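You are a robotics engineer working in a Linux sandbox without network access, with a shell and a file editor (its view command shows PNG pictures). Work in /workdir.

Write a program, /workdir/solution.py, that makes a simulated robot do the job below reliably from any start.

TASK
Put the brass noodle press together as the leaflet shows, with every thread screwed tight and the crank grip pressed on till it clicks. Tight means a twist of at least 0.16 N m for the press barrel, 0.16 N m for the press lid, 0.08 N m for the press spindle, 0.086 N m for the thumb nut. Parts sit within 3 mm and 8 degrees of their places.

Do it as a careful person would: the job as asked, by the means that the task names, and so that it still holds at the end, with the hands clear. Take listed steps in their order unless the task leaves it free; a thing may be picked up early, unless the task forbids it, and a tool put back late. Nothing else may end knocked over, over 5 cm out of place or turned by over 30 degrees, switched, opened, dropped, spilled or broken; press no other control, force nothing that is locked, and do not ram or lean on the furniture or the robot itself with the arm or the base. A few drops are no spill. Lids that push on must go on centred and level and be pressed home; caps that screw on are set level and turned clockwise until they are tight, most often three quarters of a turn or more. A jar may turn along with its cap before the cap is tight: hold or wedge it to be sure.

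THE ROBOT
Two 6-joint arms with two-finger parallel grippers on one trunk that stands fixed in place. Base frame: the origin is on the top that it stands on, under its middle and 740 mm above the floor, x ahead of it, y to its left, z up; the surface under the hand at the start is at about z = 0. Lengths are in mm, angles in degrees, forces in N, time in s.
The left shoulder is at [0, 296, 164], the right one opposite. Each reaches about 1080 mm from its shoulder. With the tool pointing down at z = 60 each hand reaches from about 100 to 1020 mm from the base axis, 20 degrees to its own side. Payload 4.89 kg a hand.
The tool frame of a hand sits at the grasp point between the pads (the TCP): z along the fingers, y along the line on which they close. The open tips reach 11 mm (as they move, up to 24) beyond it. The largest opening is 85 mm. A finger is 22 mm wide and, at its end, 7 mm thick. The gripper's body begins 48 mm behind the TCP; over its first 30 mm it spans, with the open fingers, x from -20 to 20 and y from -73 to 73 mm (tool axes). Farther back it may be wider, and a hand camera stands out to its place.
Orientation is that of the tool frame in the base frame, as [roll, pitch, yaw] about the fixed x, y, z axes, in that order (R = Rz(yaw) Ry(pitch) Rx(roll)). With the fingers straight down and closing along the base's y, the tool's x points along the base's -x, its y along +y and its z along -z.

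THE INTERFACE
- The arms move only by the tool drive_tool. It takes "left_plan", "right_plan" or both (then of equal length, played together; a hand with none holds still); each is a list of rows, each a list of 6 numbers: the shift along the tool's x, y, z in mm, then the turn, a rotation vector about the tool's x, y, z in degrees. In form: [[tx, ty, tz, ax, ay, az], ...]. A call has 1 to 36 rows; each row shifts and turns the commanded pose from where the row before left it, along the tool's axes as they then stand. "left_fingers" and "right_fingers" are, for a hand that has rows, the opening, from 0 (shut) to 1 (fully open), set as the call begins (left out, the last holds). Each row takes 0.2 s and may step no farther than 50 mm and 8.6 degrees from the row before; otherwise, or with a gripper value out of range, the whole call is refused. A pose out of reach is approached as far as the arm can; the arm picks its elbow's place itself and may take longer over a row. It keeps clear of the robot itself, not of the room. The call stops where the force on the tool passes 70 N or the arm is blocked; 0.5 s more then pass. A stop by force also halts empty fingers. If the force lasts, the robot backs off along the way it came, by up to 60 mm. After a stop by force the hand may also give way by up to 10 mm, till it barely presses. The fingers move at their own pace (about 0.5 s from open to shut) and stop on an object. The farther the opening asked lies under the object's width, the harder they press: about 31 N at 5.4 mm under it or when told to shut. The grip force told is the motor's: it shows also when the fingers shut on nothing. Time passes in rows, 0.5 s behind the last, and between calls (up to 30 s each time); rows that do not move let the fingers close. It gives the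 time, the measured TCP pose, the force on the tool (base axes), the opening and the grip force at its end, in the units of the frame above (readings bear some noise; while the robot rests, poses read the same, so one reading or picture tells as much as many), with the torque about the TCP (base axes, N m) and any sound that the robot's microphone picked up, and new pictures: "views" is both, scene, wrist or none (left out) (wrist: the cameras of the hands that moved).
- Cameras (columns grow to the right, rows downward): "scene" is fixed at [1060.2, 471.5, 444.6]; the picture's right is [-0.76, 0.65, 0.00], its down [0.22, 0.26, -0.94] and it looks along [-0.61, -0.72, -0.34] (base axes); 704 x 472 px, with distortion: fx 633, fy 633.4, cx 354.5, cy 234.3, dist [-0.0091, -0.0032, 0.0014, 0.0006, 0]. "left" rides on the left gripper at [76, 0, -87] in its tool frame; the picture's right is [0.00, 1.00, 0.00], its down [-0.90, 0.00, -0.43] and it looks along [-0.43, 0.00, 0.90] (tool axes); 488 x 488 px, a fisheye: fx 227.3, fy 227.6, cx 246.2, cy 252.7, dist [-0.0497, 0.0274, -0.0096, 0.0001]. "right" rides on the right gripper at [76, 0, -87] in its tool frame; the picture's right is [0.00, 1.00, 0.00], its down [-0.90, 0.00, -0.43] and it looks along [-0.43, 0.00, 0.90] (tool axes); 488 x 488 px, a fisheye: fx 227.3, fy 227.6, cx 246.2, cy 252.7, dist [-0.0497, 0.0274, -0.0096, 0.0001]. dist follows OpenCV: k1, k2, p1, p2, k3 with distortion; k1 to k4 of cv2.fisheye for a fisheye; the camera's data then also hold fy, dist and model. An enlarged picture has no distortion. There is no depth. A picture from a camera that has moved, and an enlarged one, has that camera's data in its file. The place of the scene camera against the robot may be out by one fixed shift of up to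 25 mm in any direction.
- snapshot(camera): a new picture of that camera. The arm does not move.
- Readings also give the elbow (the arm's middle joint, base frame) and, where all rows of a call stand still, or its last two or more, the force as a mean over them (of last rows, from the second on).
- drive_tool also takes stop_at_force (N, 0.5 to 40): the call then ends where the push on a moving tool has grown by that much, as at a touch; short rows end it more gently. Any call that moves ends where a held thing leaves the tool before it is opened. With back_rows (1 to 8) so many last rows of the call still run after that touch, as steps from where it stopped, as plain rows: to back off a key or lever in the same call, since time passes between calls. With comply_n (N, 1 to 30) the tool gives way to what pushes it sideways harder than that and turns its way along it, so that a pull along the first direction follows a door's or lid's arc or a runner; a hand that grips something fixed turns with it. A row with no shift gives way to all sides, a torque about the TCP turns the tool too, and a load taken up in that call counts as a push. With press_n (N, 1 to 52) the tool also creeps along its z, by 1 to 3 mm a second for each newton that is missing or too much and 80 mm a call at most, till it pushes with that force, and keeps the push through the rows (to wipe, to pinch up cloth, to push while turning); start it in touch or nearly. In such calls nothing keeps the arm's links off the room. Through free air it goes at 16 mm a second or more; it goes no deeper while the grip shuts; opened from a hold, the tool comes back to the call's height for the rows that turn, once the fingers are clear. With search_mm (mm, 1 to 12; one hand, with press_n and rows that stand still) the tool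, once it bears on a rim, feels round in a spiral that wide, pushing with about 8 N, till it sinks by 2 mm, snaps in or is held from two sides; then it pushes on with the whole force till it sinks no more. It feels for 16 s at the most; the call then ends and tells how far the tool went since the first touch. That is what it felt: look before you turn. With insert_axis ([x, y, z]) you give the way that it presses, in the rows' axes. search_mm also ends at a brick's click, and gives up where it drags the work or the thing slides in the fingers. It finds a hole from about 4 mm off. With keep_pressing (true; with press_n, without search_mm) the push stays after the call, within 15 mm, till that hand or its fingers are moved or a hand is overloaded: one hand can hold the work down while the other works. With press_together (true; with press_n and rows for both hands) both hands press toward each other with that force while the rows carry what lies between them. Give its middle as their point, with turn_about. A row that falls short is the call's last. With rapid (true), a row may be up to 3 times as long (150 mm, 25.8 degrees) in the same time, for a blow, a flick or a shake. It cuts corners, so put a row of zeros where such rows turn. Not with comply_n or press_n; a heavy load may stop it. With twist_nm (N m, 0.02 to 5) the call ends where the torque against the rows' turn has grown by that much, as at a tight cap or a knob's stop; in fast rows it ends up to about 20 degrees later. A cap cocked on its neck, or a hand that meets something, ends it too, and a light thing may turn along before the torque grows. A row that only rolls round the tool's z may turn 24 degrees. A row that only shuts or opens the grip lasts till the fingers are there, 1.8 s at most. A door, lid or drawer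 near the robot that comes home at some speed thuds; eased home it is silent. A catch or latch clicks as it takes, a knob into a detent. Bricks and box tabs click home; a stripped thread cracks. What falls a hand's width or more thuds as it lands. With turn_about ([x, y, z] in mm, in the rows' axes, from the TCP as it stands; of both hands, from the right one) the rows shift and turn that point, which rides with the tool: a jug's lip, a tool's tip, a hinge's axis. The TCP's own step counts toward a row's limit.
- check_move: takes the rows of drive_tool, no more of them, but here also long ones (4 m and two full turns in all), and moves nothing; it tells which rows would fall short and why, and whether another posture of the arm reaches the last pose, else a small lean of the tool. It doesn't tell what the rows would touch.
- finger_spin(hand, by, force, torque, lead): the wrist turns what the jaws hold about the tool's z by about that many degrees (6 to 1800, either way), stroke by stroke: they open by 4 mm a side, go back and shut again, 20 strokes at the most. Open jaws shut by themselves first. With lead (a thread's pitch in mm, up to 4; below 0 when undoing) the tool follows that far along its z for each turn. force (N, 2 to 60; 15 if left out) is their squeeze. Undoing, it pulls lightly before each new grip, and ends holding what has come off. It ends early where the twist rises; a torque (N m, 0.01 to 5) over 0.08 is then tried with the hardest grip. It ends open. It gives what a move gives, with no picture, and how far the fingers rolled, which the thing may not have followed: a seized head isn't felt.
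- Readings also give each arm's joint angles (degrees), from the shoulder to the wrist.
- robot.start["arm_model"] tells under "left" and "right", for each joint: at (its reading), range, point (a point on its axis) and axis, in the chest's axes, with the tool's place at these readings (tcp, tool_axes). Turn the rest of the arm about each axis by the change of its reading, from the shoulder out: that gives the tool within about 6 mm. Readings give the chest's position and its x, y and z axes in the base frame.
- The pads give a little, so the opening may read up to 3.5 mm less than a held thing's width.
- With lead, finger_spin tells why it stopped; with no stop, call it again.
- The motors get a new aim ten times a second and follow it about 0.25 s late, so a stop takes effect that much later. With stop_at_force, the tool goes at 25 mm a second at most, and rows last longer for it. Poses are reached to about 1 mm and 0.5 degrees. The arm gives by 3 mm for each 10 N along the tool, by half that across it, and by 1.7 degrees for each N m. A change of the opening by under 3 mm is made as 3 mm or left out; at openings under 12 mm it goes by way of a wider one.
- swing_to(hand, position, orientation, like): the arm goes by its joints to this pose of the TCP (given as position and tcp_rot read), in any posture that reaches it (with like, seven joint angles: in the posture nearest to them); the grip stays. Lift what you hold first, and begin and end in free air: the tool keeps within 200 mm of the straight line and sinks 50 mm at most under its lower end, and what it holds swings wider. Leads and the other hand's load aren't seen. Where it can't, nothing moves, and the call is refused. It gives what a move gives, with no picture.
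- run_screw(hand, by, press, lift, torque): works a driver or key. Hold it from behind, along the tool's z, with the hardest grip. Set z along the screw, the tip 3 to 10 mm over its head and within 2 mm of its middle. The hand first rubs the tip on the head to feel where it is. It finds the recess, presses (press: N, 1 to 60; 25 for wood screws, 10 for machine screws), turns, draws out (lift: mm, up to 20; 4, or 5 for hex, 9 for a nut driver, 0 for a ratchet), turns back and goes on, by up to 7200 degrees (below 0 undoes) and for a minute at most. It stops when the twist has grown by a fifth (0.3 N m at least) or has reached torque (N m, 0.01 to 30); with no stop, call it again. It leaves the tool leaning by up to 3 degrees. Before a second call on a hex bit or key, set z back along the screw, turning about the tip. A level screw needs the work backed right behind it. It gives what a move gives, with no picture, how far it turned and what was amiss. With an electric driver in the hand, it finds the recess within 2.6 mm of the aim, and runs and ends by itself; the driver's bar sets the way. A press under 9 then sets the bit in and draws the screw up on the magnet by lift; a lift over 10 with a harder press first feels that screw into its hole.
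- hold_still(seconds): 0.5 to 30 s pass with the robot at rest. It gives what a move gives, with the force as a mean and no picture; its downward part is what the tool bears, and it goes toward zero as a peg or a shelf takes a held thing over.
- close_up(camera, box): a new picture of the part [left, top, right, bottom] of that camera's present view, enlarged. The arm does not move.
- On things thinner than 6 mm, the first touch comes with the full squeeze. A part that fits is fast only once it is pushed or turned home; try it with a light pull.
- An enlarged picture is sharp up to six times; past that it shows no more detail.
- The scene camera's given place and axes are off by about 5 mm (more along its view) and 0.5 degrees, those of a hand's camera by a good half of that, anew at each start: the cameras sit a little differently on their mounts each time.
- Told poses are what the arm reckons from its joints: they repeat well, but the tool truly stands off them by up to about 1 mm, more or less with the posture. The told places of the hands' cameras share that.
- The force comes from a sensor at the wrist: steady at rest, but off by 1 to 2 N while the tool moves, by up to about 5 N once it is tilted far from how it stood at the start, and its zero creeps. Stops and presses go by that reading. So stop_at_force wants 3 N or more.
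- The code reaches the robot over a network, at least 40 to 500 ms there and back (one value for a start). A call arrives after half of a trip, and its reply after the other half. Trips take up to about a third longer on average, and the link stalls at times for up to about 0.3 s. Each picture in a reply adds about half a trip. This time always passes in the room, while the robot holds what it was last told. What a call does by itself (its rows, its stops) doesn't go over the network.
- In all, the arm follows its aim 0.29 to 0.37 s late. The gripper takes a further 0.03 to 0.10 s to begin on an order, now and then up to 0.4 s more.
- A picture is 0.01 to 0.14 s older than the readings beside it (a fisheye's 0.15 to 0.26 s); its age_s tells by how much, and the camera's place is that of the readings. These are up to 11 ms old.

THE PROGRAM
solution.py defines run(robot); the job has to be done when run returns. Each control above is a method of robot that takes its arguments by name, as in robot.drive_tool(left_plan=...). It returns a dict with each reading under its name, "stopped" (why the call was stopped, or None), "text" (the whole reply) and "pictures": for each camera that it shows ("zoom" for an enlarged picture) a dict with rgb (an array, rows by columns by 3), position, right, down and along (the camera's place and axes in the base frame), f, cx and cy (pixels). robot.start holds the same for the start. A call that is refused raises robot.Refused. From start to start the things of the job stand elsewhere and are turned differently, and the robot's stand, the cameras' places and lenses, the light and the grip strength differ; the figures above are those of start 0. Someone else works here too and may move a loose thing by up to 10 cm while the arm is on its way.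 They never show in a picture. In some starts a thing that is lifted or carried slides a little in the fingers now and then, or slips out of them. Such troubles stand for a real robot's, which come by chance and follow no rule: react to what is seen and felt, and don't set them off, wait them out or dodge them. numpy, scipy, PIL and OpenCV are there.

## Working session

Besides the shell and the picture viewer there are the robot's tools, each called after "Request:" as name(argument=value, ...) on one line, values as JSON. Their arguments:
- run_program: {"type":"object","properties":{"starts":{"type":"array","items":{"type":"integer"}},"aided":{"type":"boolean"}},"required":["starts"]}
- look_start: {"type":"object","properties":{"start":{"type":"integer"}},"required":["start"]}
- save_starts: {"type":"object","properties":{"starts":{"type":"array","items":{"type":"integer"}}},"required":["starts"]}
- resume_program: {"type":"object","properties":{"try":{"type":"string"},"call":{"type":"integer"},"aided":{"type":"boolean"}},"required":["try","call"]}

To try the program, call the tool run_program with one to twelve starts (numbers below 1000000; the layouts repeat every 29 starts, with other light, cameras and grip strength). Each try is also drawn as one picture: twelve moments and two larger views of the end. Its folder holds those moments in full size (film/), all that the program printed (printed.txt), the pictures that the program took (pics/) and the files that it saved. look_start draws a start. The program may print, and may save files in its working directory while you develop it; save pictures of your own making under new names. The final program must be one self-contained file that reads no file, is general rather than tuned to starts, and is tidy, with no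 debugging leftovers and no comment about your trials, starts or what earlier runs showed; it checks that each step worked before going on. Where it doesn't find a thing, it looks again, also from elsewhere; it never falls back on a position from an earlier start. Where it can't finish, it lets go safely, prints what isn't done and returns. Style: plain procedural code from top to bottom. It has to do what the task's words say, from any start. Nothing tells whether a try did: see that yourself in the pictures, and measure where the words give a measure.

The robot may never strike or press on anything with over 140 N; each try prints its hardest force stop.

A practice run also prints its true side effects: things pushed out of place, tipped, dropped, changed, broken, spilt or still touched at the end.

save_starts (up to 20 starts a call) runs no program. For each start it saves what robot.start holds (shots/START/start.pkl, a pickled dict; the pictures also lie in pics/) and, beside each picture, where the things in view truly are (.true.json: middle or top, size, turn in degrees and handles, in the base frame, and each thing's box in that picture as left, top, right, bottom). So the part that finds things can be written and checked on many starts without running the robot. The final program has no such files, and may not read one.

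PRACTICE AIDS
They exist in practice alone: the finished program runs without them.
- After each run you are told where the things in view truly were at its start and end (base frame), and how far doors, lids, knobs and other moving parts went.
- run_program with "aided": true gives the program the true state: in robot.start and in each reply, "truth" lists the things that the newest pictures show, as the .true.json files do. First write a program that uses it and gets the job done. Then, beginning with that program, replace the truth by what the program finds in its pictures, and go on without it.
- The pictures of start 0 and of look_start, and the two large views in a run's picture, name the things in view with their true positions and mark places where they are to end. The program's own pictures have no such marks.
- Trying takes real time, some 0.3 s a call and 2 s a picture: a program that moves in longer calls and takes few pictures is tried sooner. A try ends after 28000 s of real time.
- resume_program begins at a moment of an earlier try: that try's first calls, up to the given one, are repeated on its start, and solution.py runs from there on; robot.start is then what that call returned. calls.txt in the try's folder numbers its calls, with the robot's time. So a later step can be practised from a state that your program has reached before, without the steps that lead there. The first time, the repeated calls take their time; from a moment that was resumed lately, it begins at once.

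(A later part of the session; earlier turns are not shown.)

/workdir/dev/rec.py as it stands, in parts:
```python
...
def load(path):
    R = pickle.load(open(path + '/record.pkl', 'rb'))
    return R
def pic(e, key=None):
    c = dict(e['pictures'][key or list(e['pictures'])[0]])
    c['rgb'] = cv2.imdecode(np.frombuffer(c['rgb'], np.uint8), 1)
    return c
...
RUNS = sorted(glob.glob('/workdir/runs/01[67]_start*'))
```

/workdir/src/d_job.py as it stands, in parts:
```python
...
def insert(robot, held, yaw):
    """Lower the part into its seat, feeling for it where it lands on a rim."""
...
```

```bash
cd /workdir; cat dev/aid.py dev/rec.py dev/mont.py dev/bp.py dev/layouts.py dev/mock.py dev/build_truth.sh; ls runs/017_start1 runs/017_start1/pics | head -30; ls -la runs/017_start1
```

```text
# ================================================================ development aids
import pickle
RECORD = []
LOG = open('log.txt', 'w')


def log(*a):
    print('%.0f' % state.get('t', 0), *a, file=LOG, flush=True)
    if str(a[0]).isupper():
        print('%.0f' % state.get('t', 0), *[str(x)[:150] for x in a])


def truth(name):
    for t in state.get('truth') or []:
        if t['name'].endswith(name):
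            return t


class Recorder:
    def __init__(self, robot):
        self.robot, self.start, self.Refused = robot, robot.start, robot.Refused
        self.tag = ''
        self.keep('start', {}, robot.start)

    def keep(self, method, kw, r):
        e = {k: v for k, v in r.items() if k != 'pictures'}
        e.update(method=method, kw=kw, tag=TAG[-1], pictures={})
        for k, c in (r.get('pictures') or {}).items():
            e['pictures'][k] = dict(c, rgb=cv2.imencode('.png', c['rgb'])[1].tobytes())
        RECORD.append(e)
        extra = [l for l in r['text'].split('\n') if not l.startswith(('t:', 'left_', 'right_', 'chest')) and 'joints allow' not in l]
        if method == 'drive_tool' and (r['stopped'] or extra):
            print('%.0f' % r['t'], '   .', {k: v for k, v in kw.items() if 'plan' not in k}, ' / '.join(extra).replace('; the commanded pose now lies on the row\'s line, as far along as the tool got', '').replace(' (right hand)', '')[:300], file=LOG, flush=True)

    def __getattr__(self, method):
        def call(**kw):
            kw = {k: v for k, v in kw.items() if v is not None}
            r = getattr(self.robot, method)(**kw)
            self.keep(method, kw, r)
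            return r
        return call


TAG = ['']


def tagged(fn):
    def wrapped(*a, **k):
        what = [x if isinstance(x, str) else x['name'] for x in a if isinstance(x, str) or (isinstance(x, dict) and 'name' in x)]
        TAG.append(' '.join([fn.__name__] + what))
        try:
            return fn(*a, **k)
        finally:
            TAG.pop()
    return wrapped


for _n in [n for n in list(globals()) if n.startswith('see_') or n in ('search', 'look_around', 'calibrate', 'survey')]:
    globals()[_n] = tagged(globals()[_n])
_run = run


def run(robot):
    try:
        _run(Recorder(robot))
    except Exception:
        import traceback
        print(traceback.format_exc(), file=LOG, flush=True)
        print('CRASH', traceback.format_exc()[-120:])
    finally:
        pickle.dump(RECORD, open('record.pkl', 'wb'))
import pickle, glob, numpy as np, cv2
def load(path):
    R = pickle.load(open(path + '/record.pkl', 'rb'))
    return R
def pic(e, key=None):
    c = dict(e['pictures'][key or list(e['pictures'])[0]])
    c['rgb'] = cv2.imdecode(np.frombuffer(c['rgb'], np.uint8), 1)
    return c
def tr(e, name):
    for t in e.get('truth') or []:
        if t['name'].endswith(name): return t
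RUNS = sorted(glob.glob('/workdir/runs/01[67]_start*'))
import sys, cv2, numpy as np
out, cols, size = sys.argv[1], int(sys.argv[2]), int(sys.argv[3])
ims = []
for f in sys.argv[4:]:
    im = cv2.imread(f)
    s = size / max(im.shape[:2])
    im = cv2.resize(im, None, fx=s, fy=s, interpolation=cv2.INTER_AREA if s < 1 else cv2.INTER_CUBIC)
    cv2.putText(im, f.split('/')[-1][:-4], (4, 14), 0, 0.5, (255, 0, 255), 1)
    ims.append(im)
h = max(i.shape[0] for i in ims); w = max(i.shape[1] for i in ims)
ims = [cv2.copyMakeBorder(i, 0, h - i.shape[0], 0, w - i.shape[1], 0) for i in ims]
while len(ims) % cols: ims.append(ims[0] * 0)
cv2.imwrite(out, np.vstack([np.hstack(ims[i:i + cols]) for i in range(0, len(ims), cols)]))
import json, numpy as np, cv2
def load(f):
    c = json.load(open(f.replace('.png', '.json')))
    c = {k: (np.array(v) if isinstance(v, list) else v) for k, v in c.items()}
    c['rgb'] = cv2.imread(f)[:, :, ::-1].copy()
    return c
def proj(c, P):
    d = np.asarray(P, float) - c['position']
    z = d @ c['along']
    return np.stack([c['cx'] + c['f'] * (d @ c['right']) / z, c['cy'] + c['f'] * (d @ c['down']) / z], -1)
def ortho(c, centre, half, res=0.1, ex=(1, 0, 0), ey=(0, 1, 0)):
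    a = np.arange(-half[0], half[0], res); b = np.arange(-half[1], half[1], res)
    P = np.array(centre, float) + a[None, :, None] * np.array(ex) + b[:, None, None] * np.array(ey)
    uv = proj(c, P).astype(np.float32)
    im = cv2.remap(c['rgb'], uv[..., 0], uv[..., 1], cv2.INTER_CUBIC)[:, :, ::-1].copy()
    for x in np.arange(-100, 100, 5):
        i = int(round((x + half[0]) / res)); j = int(round((x + half[1]) / res))
        if 0 <= i < im.shape[1]: im[::6, i] = (255, 0, 255) if x else (0, 0, 255); cv2.putText(im, str(x), (i, 10), 0, 0.35, (255, 0, 0), 1)
        if 0 <= j < im.shape[0]: im[j, ::6] = (255, 0, 255) if x else (0, 0, 255); cv2.putText(im, str(x), (0, j), 0, 0.35, (255, 0, 0), 1)
    return im
import pickle, json, glob, numpy as np
def things(s):
    T={}
    for k in (s+58, s+29, s):
        for f in glob.glob(f'/workdir/shots/{k}/pics/*.true.json'):
            for t in json.load(open(f))['things']: T[t['name']]=t
    return T
import sys, os, pickle, importlib.util, numpy as np, copy
sys.path.insert(0, '/workdir/dev')
from layouts import things
from scipy.spatial.transform import Rotation as Rot
class Mock:
    class Refused(Exception): pass
    def __init__(s, n, M):
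        s.M = M; st = pickle.load(open(f'/workdir/shots/{n}/start.pkl', 'rb')); s.T = things(n); s.t = 0; s.st = st
        s.pose = {h: [np.array(st[h + '_position'], float), Rot.from_euler('xyz', st[h + '_tcp_rot'], degrees=True).as_matrix()] for h in ('left', 'right')}
        s.w = 85.; s.held = None; s.on = {}; s.tz = 0; s.gap = (99, ''); s.rollmax = 0; s.pics = 0; s.pgap = (99, '')
        s.start = dict(st, truth=copy.deepcopy(list(s.T.values())))
    def g(s, k): return [t for n, t in s.T.items() if n.endswith(k)][0]
    def foot(s, k):
        t = s.g(k); c = np.r_[t['centre'][:2], t['foot_top_z'][0]].astype(float)
        return c - (31.3 * s.M.level(t['yaw']) if k == 'crank' else 0)
    def setfoot(s, k, f, yaw):
        t = s.g(k); h = t['foot_top_z'][1] - t['foot_top_z'][0]; t['yaw'] = yaw
        t['centre'] = list(f + (31.3 * s.M.level(yaw) if k == 'crank' else 0) + [0, 0, h / 2]); t['foot_top_z'] = [f[2], f[2] + h]
    def joints(s, h):
        p, R = s.pose[h]; side = 1 if h == 'right' else -1
        d = p - 242 * R[:, 2] - [60, -420 * side, 0]; hd = np.degrees(np.arctan2(d[1], d[0]) - side * np.arcsin(134 / np.hypot(d[0], d[1])))
        a = np.cross(R[:, 2], s.M.level(hd + 90)); roll = np.degrees(np.arctan2(np.cross(a, -R[:, 0]) @ R[:, 2], a @ -R[:, 0]))
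        return [side * hd, 0, 0, 0, 0, 0, side * roll]
    def reply(s, stopped=None, text='', pictures={}):
        r = dict(stopped=stopped, text=text, t=s.t, pictures=pictures, truth=copy.deepcopy(list(s.T.values())))
        for h, (p, R) in s.pose.items():
            r.update({h + '_position': list(p.round(1)), h + '_tcp_rot': list(Rot.from_matrix(R).as_euler('xyz', degrees=True).round(1)), h + '_width': s.w, h + '_gripper_force': 31 if s.held else 0,
                      h + '_wrist_force': [0, 0, 0], h + '_wrist_torque': [0, 0, s.tz], h + '_joint angles': s.joints(h)})
        return r
    def snapshot(s, camera): s.pics += 1; return s.reply(pictures={camera: s.st['pictures'][camera]})
    def close_up(s, camera, box):
        assert 0 <= min(box) and max(box) <= 488, box
        s.pics += 1; return s.reply(pictures={'zoom': dict(rgb=np.zeros((2, 2, 3), np.uint8))})
    def drive_tool(s, **k):
        M = s.M; h = 'right' if 'right_plan' in k else 'left'; rows = np.array(k[h + '_plan']); assert 1 <= len(rows) <= 36; s.t += 0.7
        f = k.get(h + '_fingers'); p, R = s.pose[h]
        if f is not None and h == M.world['hand']:
            if f == 0 and not s.held:
                s.w = 0
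                for n in M.ORDER:
                    d = R.T @ (s.foot(n) + [0, 0, M.PARTS[n]['tips']] - p)
                    if np.linalg.norm(d - [0, 0, 23]) < 16 and abs(d[2] - 23) < 14 and (n not in s.on or n == list(s.on)[-1]) and not (n == 'grip' and n in s.on):
                        s.held = (n, R.T @ (s.foot(n) - p), s.g(n)['yaw'] - np.degrees(np.arctan2(-R[0, 1], R[1, 1]))); s.w = M.PARTS[n]['width']
            elif f > 0: s.held = None; s.w = 85 * f; s.tz = 0
        for row in rows:
            s.t += 0.2
            assert np.linalg.norm(row[:3]) <= 50 and np.linalg.norm(row[3:]) <= (24 if not row[3:5].any() and np.linalg.norm(row[:3]) <= 1 else 8.6), row
            p = p + R @ row[:3]; R = R @ Rot.from_rotvec(row[3:], degrees=True).as_matrix(); s.pose[h] = [p, R]
            j = s.joints(h); s.rollmax = max(s.rollmax, abs(j[6]))
            if h == M.world['hand'] and 'leaflet points' in M.world:
                s.gap = min(s.gap, (round(M.leaflet_gap(p, R, M.hand_balls(s.w))), M.ORDER[min(7, len(M.fitted))]))
                assert M.arm_balls(p, R)[2] > 0, 'reach'
            if s.held:
                n, loc, dy = s.held; ft = p + R @ loc; P = M.PARTS[n]; stop = None
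                if np.linalg.norm((ft - s.foot('stand'))[:2]) < 70 and ft[2] > 50 and np.linalg.norm((ft - M.world['target'])[:2]) < 3:
                    if n in s.on and 'pitch' in P:
                        s.on[n] += np.degrees(np.radians(row[5])); s.tz = max(0, s.on[n] - 360 * P['turns']) * 0.006
                        if 'twist_nm' in k and s.tz > k['twist_nm']: stop = 'twist'
                    elif ft[2] <= P['stop'] and n not in s.on:
                        s.pose[h][0] = p + [0, 0, P['stop'] - ft[2]]; ft[2] = P['stop']; s.on[n] = 0; stop = 'force'
                elif ft[2] < 12 and 'stop_at_force' in k:
                    s.pose[h][0] = p + [0, 0, 12 - ft[2]]; ft[2] = 12; stop = 'force'
                s.setfoot(n, ft, dy + np.degrees(np.arctan2(-R[0, 1], R[1, 1])))
                if stop: return s.reply(stop)
        return s.reply(text='heard: snap' if k.get('press_n', 0) > 20 else '')
if __name__ == '__main__':
    os.makedirs('/tmp/mock', exist_ok=True); os.chdir('/tmp/mock')
    for n in map(int, sys.argv[1:]):
        spec = importlib.util.spec_from_file_location('sol', '/workdir/solution.py'); M = importlib.util.module_from_spec(spec); spec.loader.exec_module(M)
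        r = Mock(n, M); import time; t0 = time.time(); M.run(r)
        print(n, 't', round(r.t), 'pics', r.pics, 'fitted', len(M.fitted), 'leaflet gap', r.gap, 'roll', round(r.rollmax), 'cpu', round(time.time() - t0), 'fetch', [l.split()[2] for l in open('log.txt') if ' taken ' in l][:])
cd /workdir && cat src/a_head.py src/b_motion.py <(echo; echo) dev/c_truth.py src/d_job.py dev/aid.py > solution.py
runs/017_start1:
calls.txt
film
film.png
log.txt
pics
printed.txt
record.pkl
solution.py

runs/017_start1/pics:
000_left.json
000_left.png
000_right.json
000_right.png
000_scene.json
000_scene.png
005_zoom.json
005_zoom.png
006_right.json
006_right.png
008_zoom.json
008_zoom.png
009_right.json
009_right.png
011_zoom.json
011_zoom.png
014_zoom.json
014_zoom.png
016_zoom.json
total 21564
drwxr-xr-x  4 agent agent     4096 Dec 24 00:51 .
drwxr-xr-x 45 agent agent     4096 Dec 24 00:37 ..
-rw-r--r--  1 agent agent     6437 Jan  1  1970 calls.txt
drwxr-xr-x  2 agent agent     4096 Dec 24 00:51 film
-rw-r--r--  1 agent agent  1489257 Jan  1  1970 film.png
-rw-r--r--  1 agent agent     9331 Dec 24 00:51 log.txt
drwxr-xr-x  2 agent agent     4096 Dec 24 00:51 pics
-rw-r--r--  1 agent agent        0 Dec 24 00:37 printed.txt
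-rw-r--r--  1 agent agent 20513896 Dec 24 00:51 record.pkl
-rw-r--r--  1 agent agent    35025 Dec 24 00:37 solution.py
```

```bash
cd /workdir; python3 - <<'E'
import sys; sys.path.insert(0,'dev')
from rec import *
r=load(RUNS[0])
for i,e in enumerate(r):
    if e.get('pictures'):
        print(i,e['method'],e['tag'],list(e['pictures'].keys()),e['kw'])
print(r[0].keys())
print(r[0]['truth'])
E
```

```text
0 start  ['scene', 'right', 'left'] {}
7 close_up look_around ['zoom'] {'camera': 'right', 'box': [204, 208, 286, 290]}
8 snapshot look_around ['right'] {'camera': 'right'}
10 close_up look_around ['zoom'] {'camera': 'right', 'box': [196, 176, 297, 277]}
11 snapshot look_around ['right'] {'camera': 'right'}
13 close_up look_around ['zoom'] {'camera': 'right', 'box': [169, 193, 322, 346]}
15 close_up look_around ['zoom'] {'camera': 'right', 'box': [169, 193, 322, 346]}
17 close_up look_around ['zoom'] {'camera': 'right', 'box': [170, 193, 323, 346]}
19 close_up look_around ['zoom'] {'camera': 'right', 'box': [196, 177, 296, 278]}
20 snapshot look_around ['right'] {'camera': 'right'}
23 snapshot look_around ['right'] {'camera': 'right'}
25 snapshot look_around ['right'] {'camera': 'right'}
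27 close_up see_loose die ['zoom'] {'camera': 'right', 'box': [195, 216, 295, 315]}
29 close_up see_loose die ['zoom'] {'camera': 'right', 'box': [195, 215, 294, 314]}
32 close_up see_between die ['zoom'] {'camera': 'right', 'box': [186, 232, 306, 353]}
34 close_up see_taken die ['zoom'] {'camera': 'right', 'box': [186, 232, 306, 353]}
36 close_up see_held die ['zoom'] {'camera': 'right', 'box': [185, 232, 306, 353]}
42 close_up see_fitted die ['zoom'] {'camera': 'right', 'box': [175, 193, 315, 334]}
44 close_up see_fitted die ['zoom'] {'camera': 'right', 'box': [176, 193, 316, 334]}
46 close_up see_loose barrel ['zoom'] {'camera': 'right', 'box': [170, 211, 321, 362]}
49 close_up see_between barrel ['zoom'] {'camera': 'right', 'box': [148, 200, 344, 396]}
51 close_up see_taken barrel ['zoom'] {'camera': 'right', 'box': [148, 200, 344, 396]}
58 close_up see_loose barrel ['zoom'] {'camera': 'right', 'box': [165, 166, 325, 326]}
61 close_up see_between barrel ['zoom'] {'camera': 'right', 'box': [142, 173, 349, 380]}
63 close_up see_taken barrel ['zoom'] {'camera': 'right', 'box': [142, 173, 348, 380]}
65 close_up see_held barrel ['zoom'] {'camera': 'right', 'box': [142, 173, 348, 380]}
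88 close_up see_fitted barrel ['zoom'] {'camera': 'right', 'box': [187, 205, 305, 322]}
90 close_up see_fitted barrel ['zoom'] {'camera': 'right', 'box': [186, 204, 304, 322]}
92 close_up see_loose piston ['zoom'] {'camera': 'right', 'box': [188, 238, 308, 358]}
95 close_up see_between piston ['zoom'] {'camera': 'right', 'box': [175, 226, 324, 374]}
97 close_up see_taken piston ['zoom'] {'camera': 'right', 'box': [175, 226, 323, 374]}
104 close_up see_loose piston ['zoom'] {'camera': 'right', 'box': [184, 189, 307, 312]}
107 close_up see_between piston ['zoom'] {'camera': 'right', 'box': [171, 199, 319, 347]}
109 close_up see_taken piston ['zoom'] {'camera': 'right', 'box': [171, 199, 319, 347]}
111 close_up see_held piston ['zoom'] {'camera': 'right', 'box': [171, 199, 319, 347]}
117 close_up see_fitted piston ['zoom'] {'camera': 'right', 'box': [187, 205, 305, 323]}
119 close_up see_fitted piston ['zoom'] {'camera': 'right', 'box': [186, 205, 304, 323]}
121 close_up see_loose lid ['zoom'] {'camera': 'right', 'box': [188, 242, 303, 357]}
124 close_up see_between lid ['zoom'] {'camera': 'right', 'box': [174, 229, 319, 375]}
126 close_up see_taken lid ['zoom'] {'camera': 'right', 'box': [174, 229, 319, 374]}
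133 close_up see_loose lid ['zoom'] {'camera': 'right', 'box': [184, 200, 306, 322]}
136 close_up see_between lid ['zoom'] {'camera': 'right', 'box': [171, 214, 321, 364]}
138 close_up see_taken lid ['zoom'] {'camera': 'right', 'box': [171, 214, 321, 364]}
141 close_up see_held lid ['zoom'] {'camera': 'right', 'box': [170, 214, 320, 363]}
165 close_up see_fitted lid ['zoom'] {'camera': 'right', 'box': [187, 205, 305, 322]}
167 close_up see_fitted lid ['zoom'] {'camera': 'right', 'box': [186, 205, 304, 323]}
169 close_up see_loose spindle ['zoom'] {'camera': 'right', 'box': [196, 206, 293, 303]}
172 close_up see_between spindle ['zoom'] {'camera': 'right', 'box': [178, 229, 310, 361]}
174 close_up see_taken spindle ['zoom'] {'camera': 'right', 'box': [178, 229, 310, 360]}
177 close_up see_held spindle ['zoom'] {'camera': 'right', 'box': [180, 229, 311, 360]}
219 close_up see_fitted spindle ['zoom'] {'camera': 'right', 'box': [204, 223, 286, 305]}
221 close_up see_fitted spindle ['zoom'] {'camera': 'right', 'box': [205, 222, 287, 304]}
223 close_up see_loose crank ['zoom'] {'camera': 'right', 'box': [166, 211, 321, 365]}
226 close_up see_between crank ['zoom'] {'camera': 'right', 'box': [152, 227, 335, 410]}
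228 close_up see_taken crank ['zoom'] {'camera': 'right', 'box': [152, 227, 335, 409]}
230 close_up see_held crank ['zoom'] {'camera': 'right', 'box': [154, 227, 336, 409]}
236 close_up see_fitted crank ['zoom'] {'camera': 'right', 'box': [203, 222, 287, 306]}
237 close_up see_fitted crank ['zoom'] {'camera': 'right', 'box': [187, 215, 339, 367]}
239 close_up see_fitted crank ['zoom'] {'camera': 'right', 'box': [204, 221, 288, 305]}
240 close_up see_fitted crank ['zoom'] {'camera': 'right', 'box': [138, 138, 313, 314]}
242 close_up see_loose nut ['zoom'] {'camera': 'right', 'box': [204, 222, 286, 304]}
245 close_up see_between nut ['zoom'] {'camera': 'right', 'box': [203, 249, 288, 335]}
247 close_up see_taken nut ['zoom'] {'camera': 'right', 'box': [203, 249, 288, 334]}
250 close_up see_held nut ['zoom'] {'camera': 'right', 'box': [203, 249, 288, 334]}
289 close_up see_fitted nut ['zoom'] {'camera': 'right', 'box': [204, 223, 286, 305]}
290 close_up see_fitted nut ['zoom'] {'camera': 'right', 'box': [134, 134, 309, 310]}
292 close_up see_fitted nut ['zoom'] {'camera': 'right', 'box': [205, 222, 287, 304]}
293 close_up see_fitted nut ['zoom'] {'camera': 'right', 'box': [191, 219, 341, 369]}
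295 close_up see_loose grip ['zoom'] {'camera': 'right', 'box': [203, 216, 285, 298]}
298 close_up see_between grip ['zoom'] {'camera': 'right', 'box': [193, 238, 295, 340]}
300 close_up see_taken grip ['zoom'] {'camera': 'right', 'box': [193, 238, 295, 340]}
302 close_up see_held grip ['zoom'] {'camera': 'right', 'box': [194, 238, 296, 340]}
312 close_up see_fitted grip ['zoom'] {'camera': 'right', 'box': [196, 214, 294, 312]}
313 close_up see_fitted grip ['zoom'] {'camera': 'right', 'box': [149, 132, 308, 291]}
315 close_up see_fitted grip ['zoom'] {'camera': 'right', 'box': [197, 215, 295, 313]}
316 close_up see_fitted grip ['zoom'] {'camera': 'right', 'box': [191, 215, 329, 353]}
dict_keys(['stopped', 'text', 't', 'left_position', 'left_tcp_rot', 'left_wrist_force', 'left_wrist_torque', 'left_width', 'left_gripper_force', 'left_joint angles', 'left_elbow', 'right_position', 'right_tcp_rot', 'right_wrist_force', 'right_wrist_torque', 'right_width', 'right_gripper_force', 'right_joint angles', 'right_elbow', 'chest position', 'chest axes', 'truth', 'arm_model', 'method', 'kw', 'tag', 'pictures'])
[{'name': 'noodle die', 'centre': [402.0, -228.0, 20.0], 'size': [46.0, 46.0, 16.0], 'yaw': -162.0, 'tilt': 0, 'foot_top_z': [12.0, 28.0]}, {'name': 'press piston', 'centre': [724.0, -361.0, 42.0], 'size': [46.0, 46.0, 60.0], 'yaw': -167.0, 'tilt': 0, 'foot_top_z': [12.0, 73.0]}, {'name': 'press crank', 'centre': [635.0, 31.0, 36.0], 'size': [85.0, 18.0, 31.0], 'yaw': 90.0, 'tilt': 0, 'foot_top_z': [20.0, 51.0]}, {'name': 'press barrel', 'centre': [643.0, -295.0, 55.0], 'size': [64.0, 64.0, 85.0], 'yaw': -77.0, 'tilt': 0, 'foot_top_z': [12.0, 97.0]}, {'name': 'press lid', 'centre': [478.0, -418.0, 26.0], 'size': [60.0, 60.0, 28.0], 'yaw': -134.0, 'tilt': 0, 'foot_top_z': [12.0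, 40.0]}, {'name': 'press spindle', 'centre': [436.0, 125.0, 42.0], 'size': [26.0, 26.0, 60.0], 'yaw': -166.0, 'tilt': 0, 'foot_top_z': [12.0, 72.0]}, {'name': 'thumb nut', 'centre': [598.0, 112.0, 20.0], 'size': [26.0, 25.0, 16.0], 'yaw': 3.0, 'tilt': 0, 'foot_top_z': [12.0, 28.0]}, {'name': 'crank grip', 'centre': [581.0, 1.0, 32.0], 'size': [23.0, 23.0, 40.0], 'yaw': 90.0, 'tilt': 0, 'foot_top_z': [12.0, 52.0]}, {'name': 'tambi press leaflet', 'centre': [215.0, -136.0, 133.0], 'size': [420.0, 193.0, 265.0], 'yaw': 83.0, 'tilt': 0, 'foot_top_z': [0.0, 265.0]}, {'name': 'press stand', 'centre': [565.0, -160.0, 40.0], 'size': [120.0, 120.0, 56.0], 'yaw': 90.0, 'tilt': 0, 'foot_top_z': [12.0, 68.0]}, {'name': 'tambi press work board', 'centre': [555.0, -160.0, 20.0], 'size': [720.0, 340.0, 40.0], 'yaw': 90.0, 'tilt': 0, 'foot_top_z': [0.0, 40.0]}, {'name': 'maize cup', 'centre': [280.0, -680.0, 168.0], 'size': [80.0, 76.0, 95.0], 'yaw': -90.0, 'tilt': 0, 'foot_top_z': [120.0, 215.0]}]
```

```bash
cd /workdir; cat > dev/sheet.py <<'E'
import cv2, numpy as np
def sheet(out, ims, cols, size=None, labels=None):
    L=[]
    for i,im in enumerate(ims):
        im=np.ascontiguousarray(im[:,:,::-1]) if im.ndim==3 else cv2.cvtColor(im,cv2.COLOR_GRAY2BGR)
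        if size:
            s=size/max(im.shape[:2]); im=cv2.resize(im,None,fx=s,fy=s,interpolation=cv2.INTER_AREA if s<1 else cv2.INTER_CUBIC)
        if labels: cv2.putText(im,str(labels[i]),(4,14),0,0.45,(255,0,255),1)
        L.append(im)
    h=max(i.shape[0] for i in L); w=max(i.shape[1] for i in L)
    L=[cv2.copyMakeBorder(i,0,h-i.shape[0],0,w-i.shape[1],0) for i in L]
    while len(L)%cols: L.append(L[0]*0)
    cv2.imwrite(out,np.vstack([np.hstack(L[i:i+cols]) for i in range(0,len(L),cols)]))
E
python3 - <<'E'
import sys; sys.path.insert(0,'dev')
from rec import *; from sheet import sheet
r=load('runs/017_start5')
ims=[];lab=[]
for i,e in enumerate(r):
    if e.get('pictures') and e['tag']=='look_around':
        ims.append(pic(e)['rgb']); lab.append(f"{i} {e['tag']}")
sheet('tmp/a.png',ims,4,400,lab)
ims=[];lab=[]
for i,e in enumerate(r):
    if e.get('pictures') and e['tag'].startswith('see_'):
        ims.append(pic(e)['rgb']); lab.append(f"{i} {e['tag']}")
print(len(ims))
sheet('tmp/b.png',ims[:20],5,360,lab[:20])
sheet('tmp/c.png',ims[20:40],5,360,lab[20:40])
sheet('tmp/d.png',ims[40:],5,360,lab[40:])
E
```

```text
63
```

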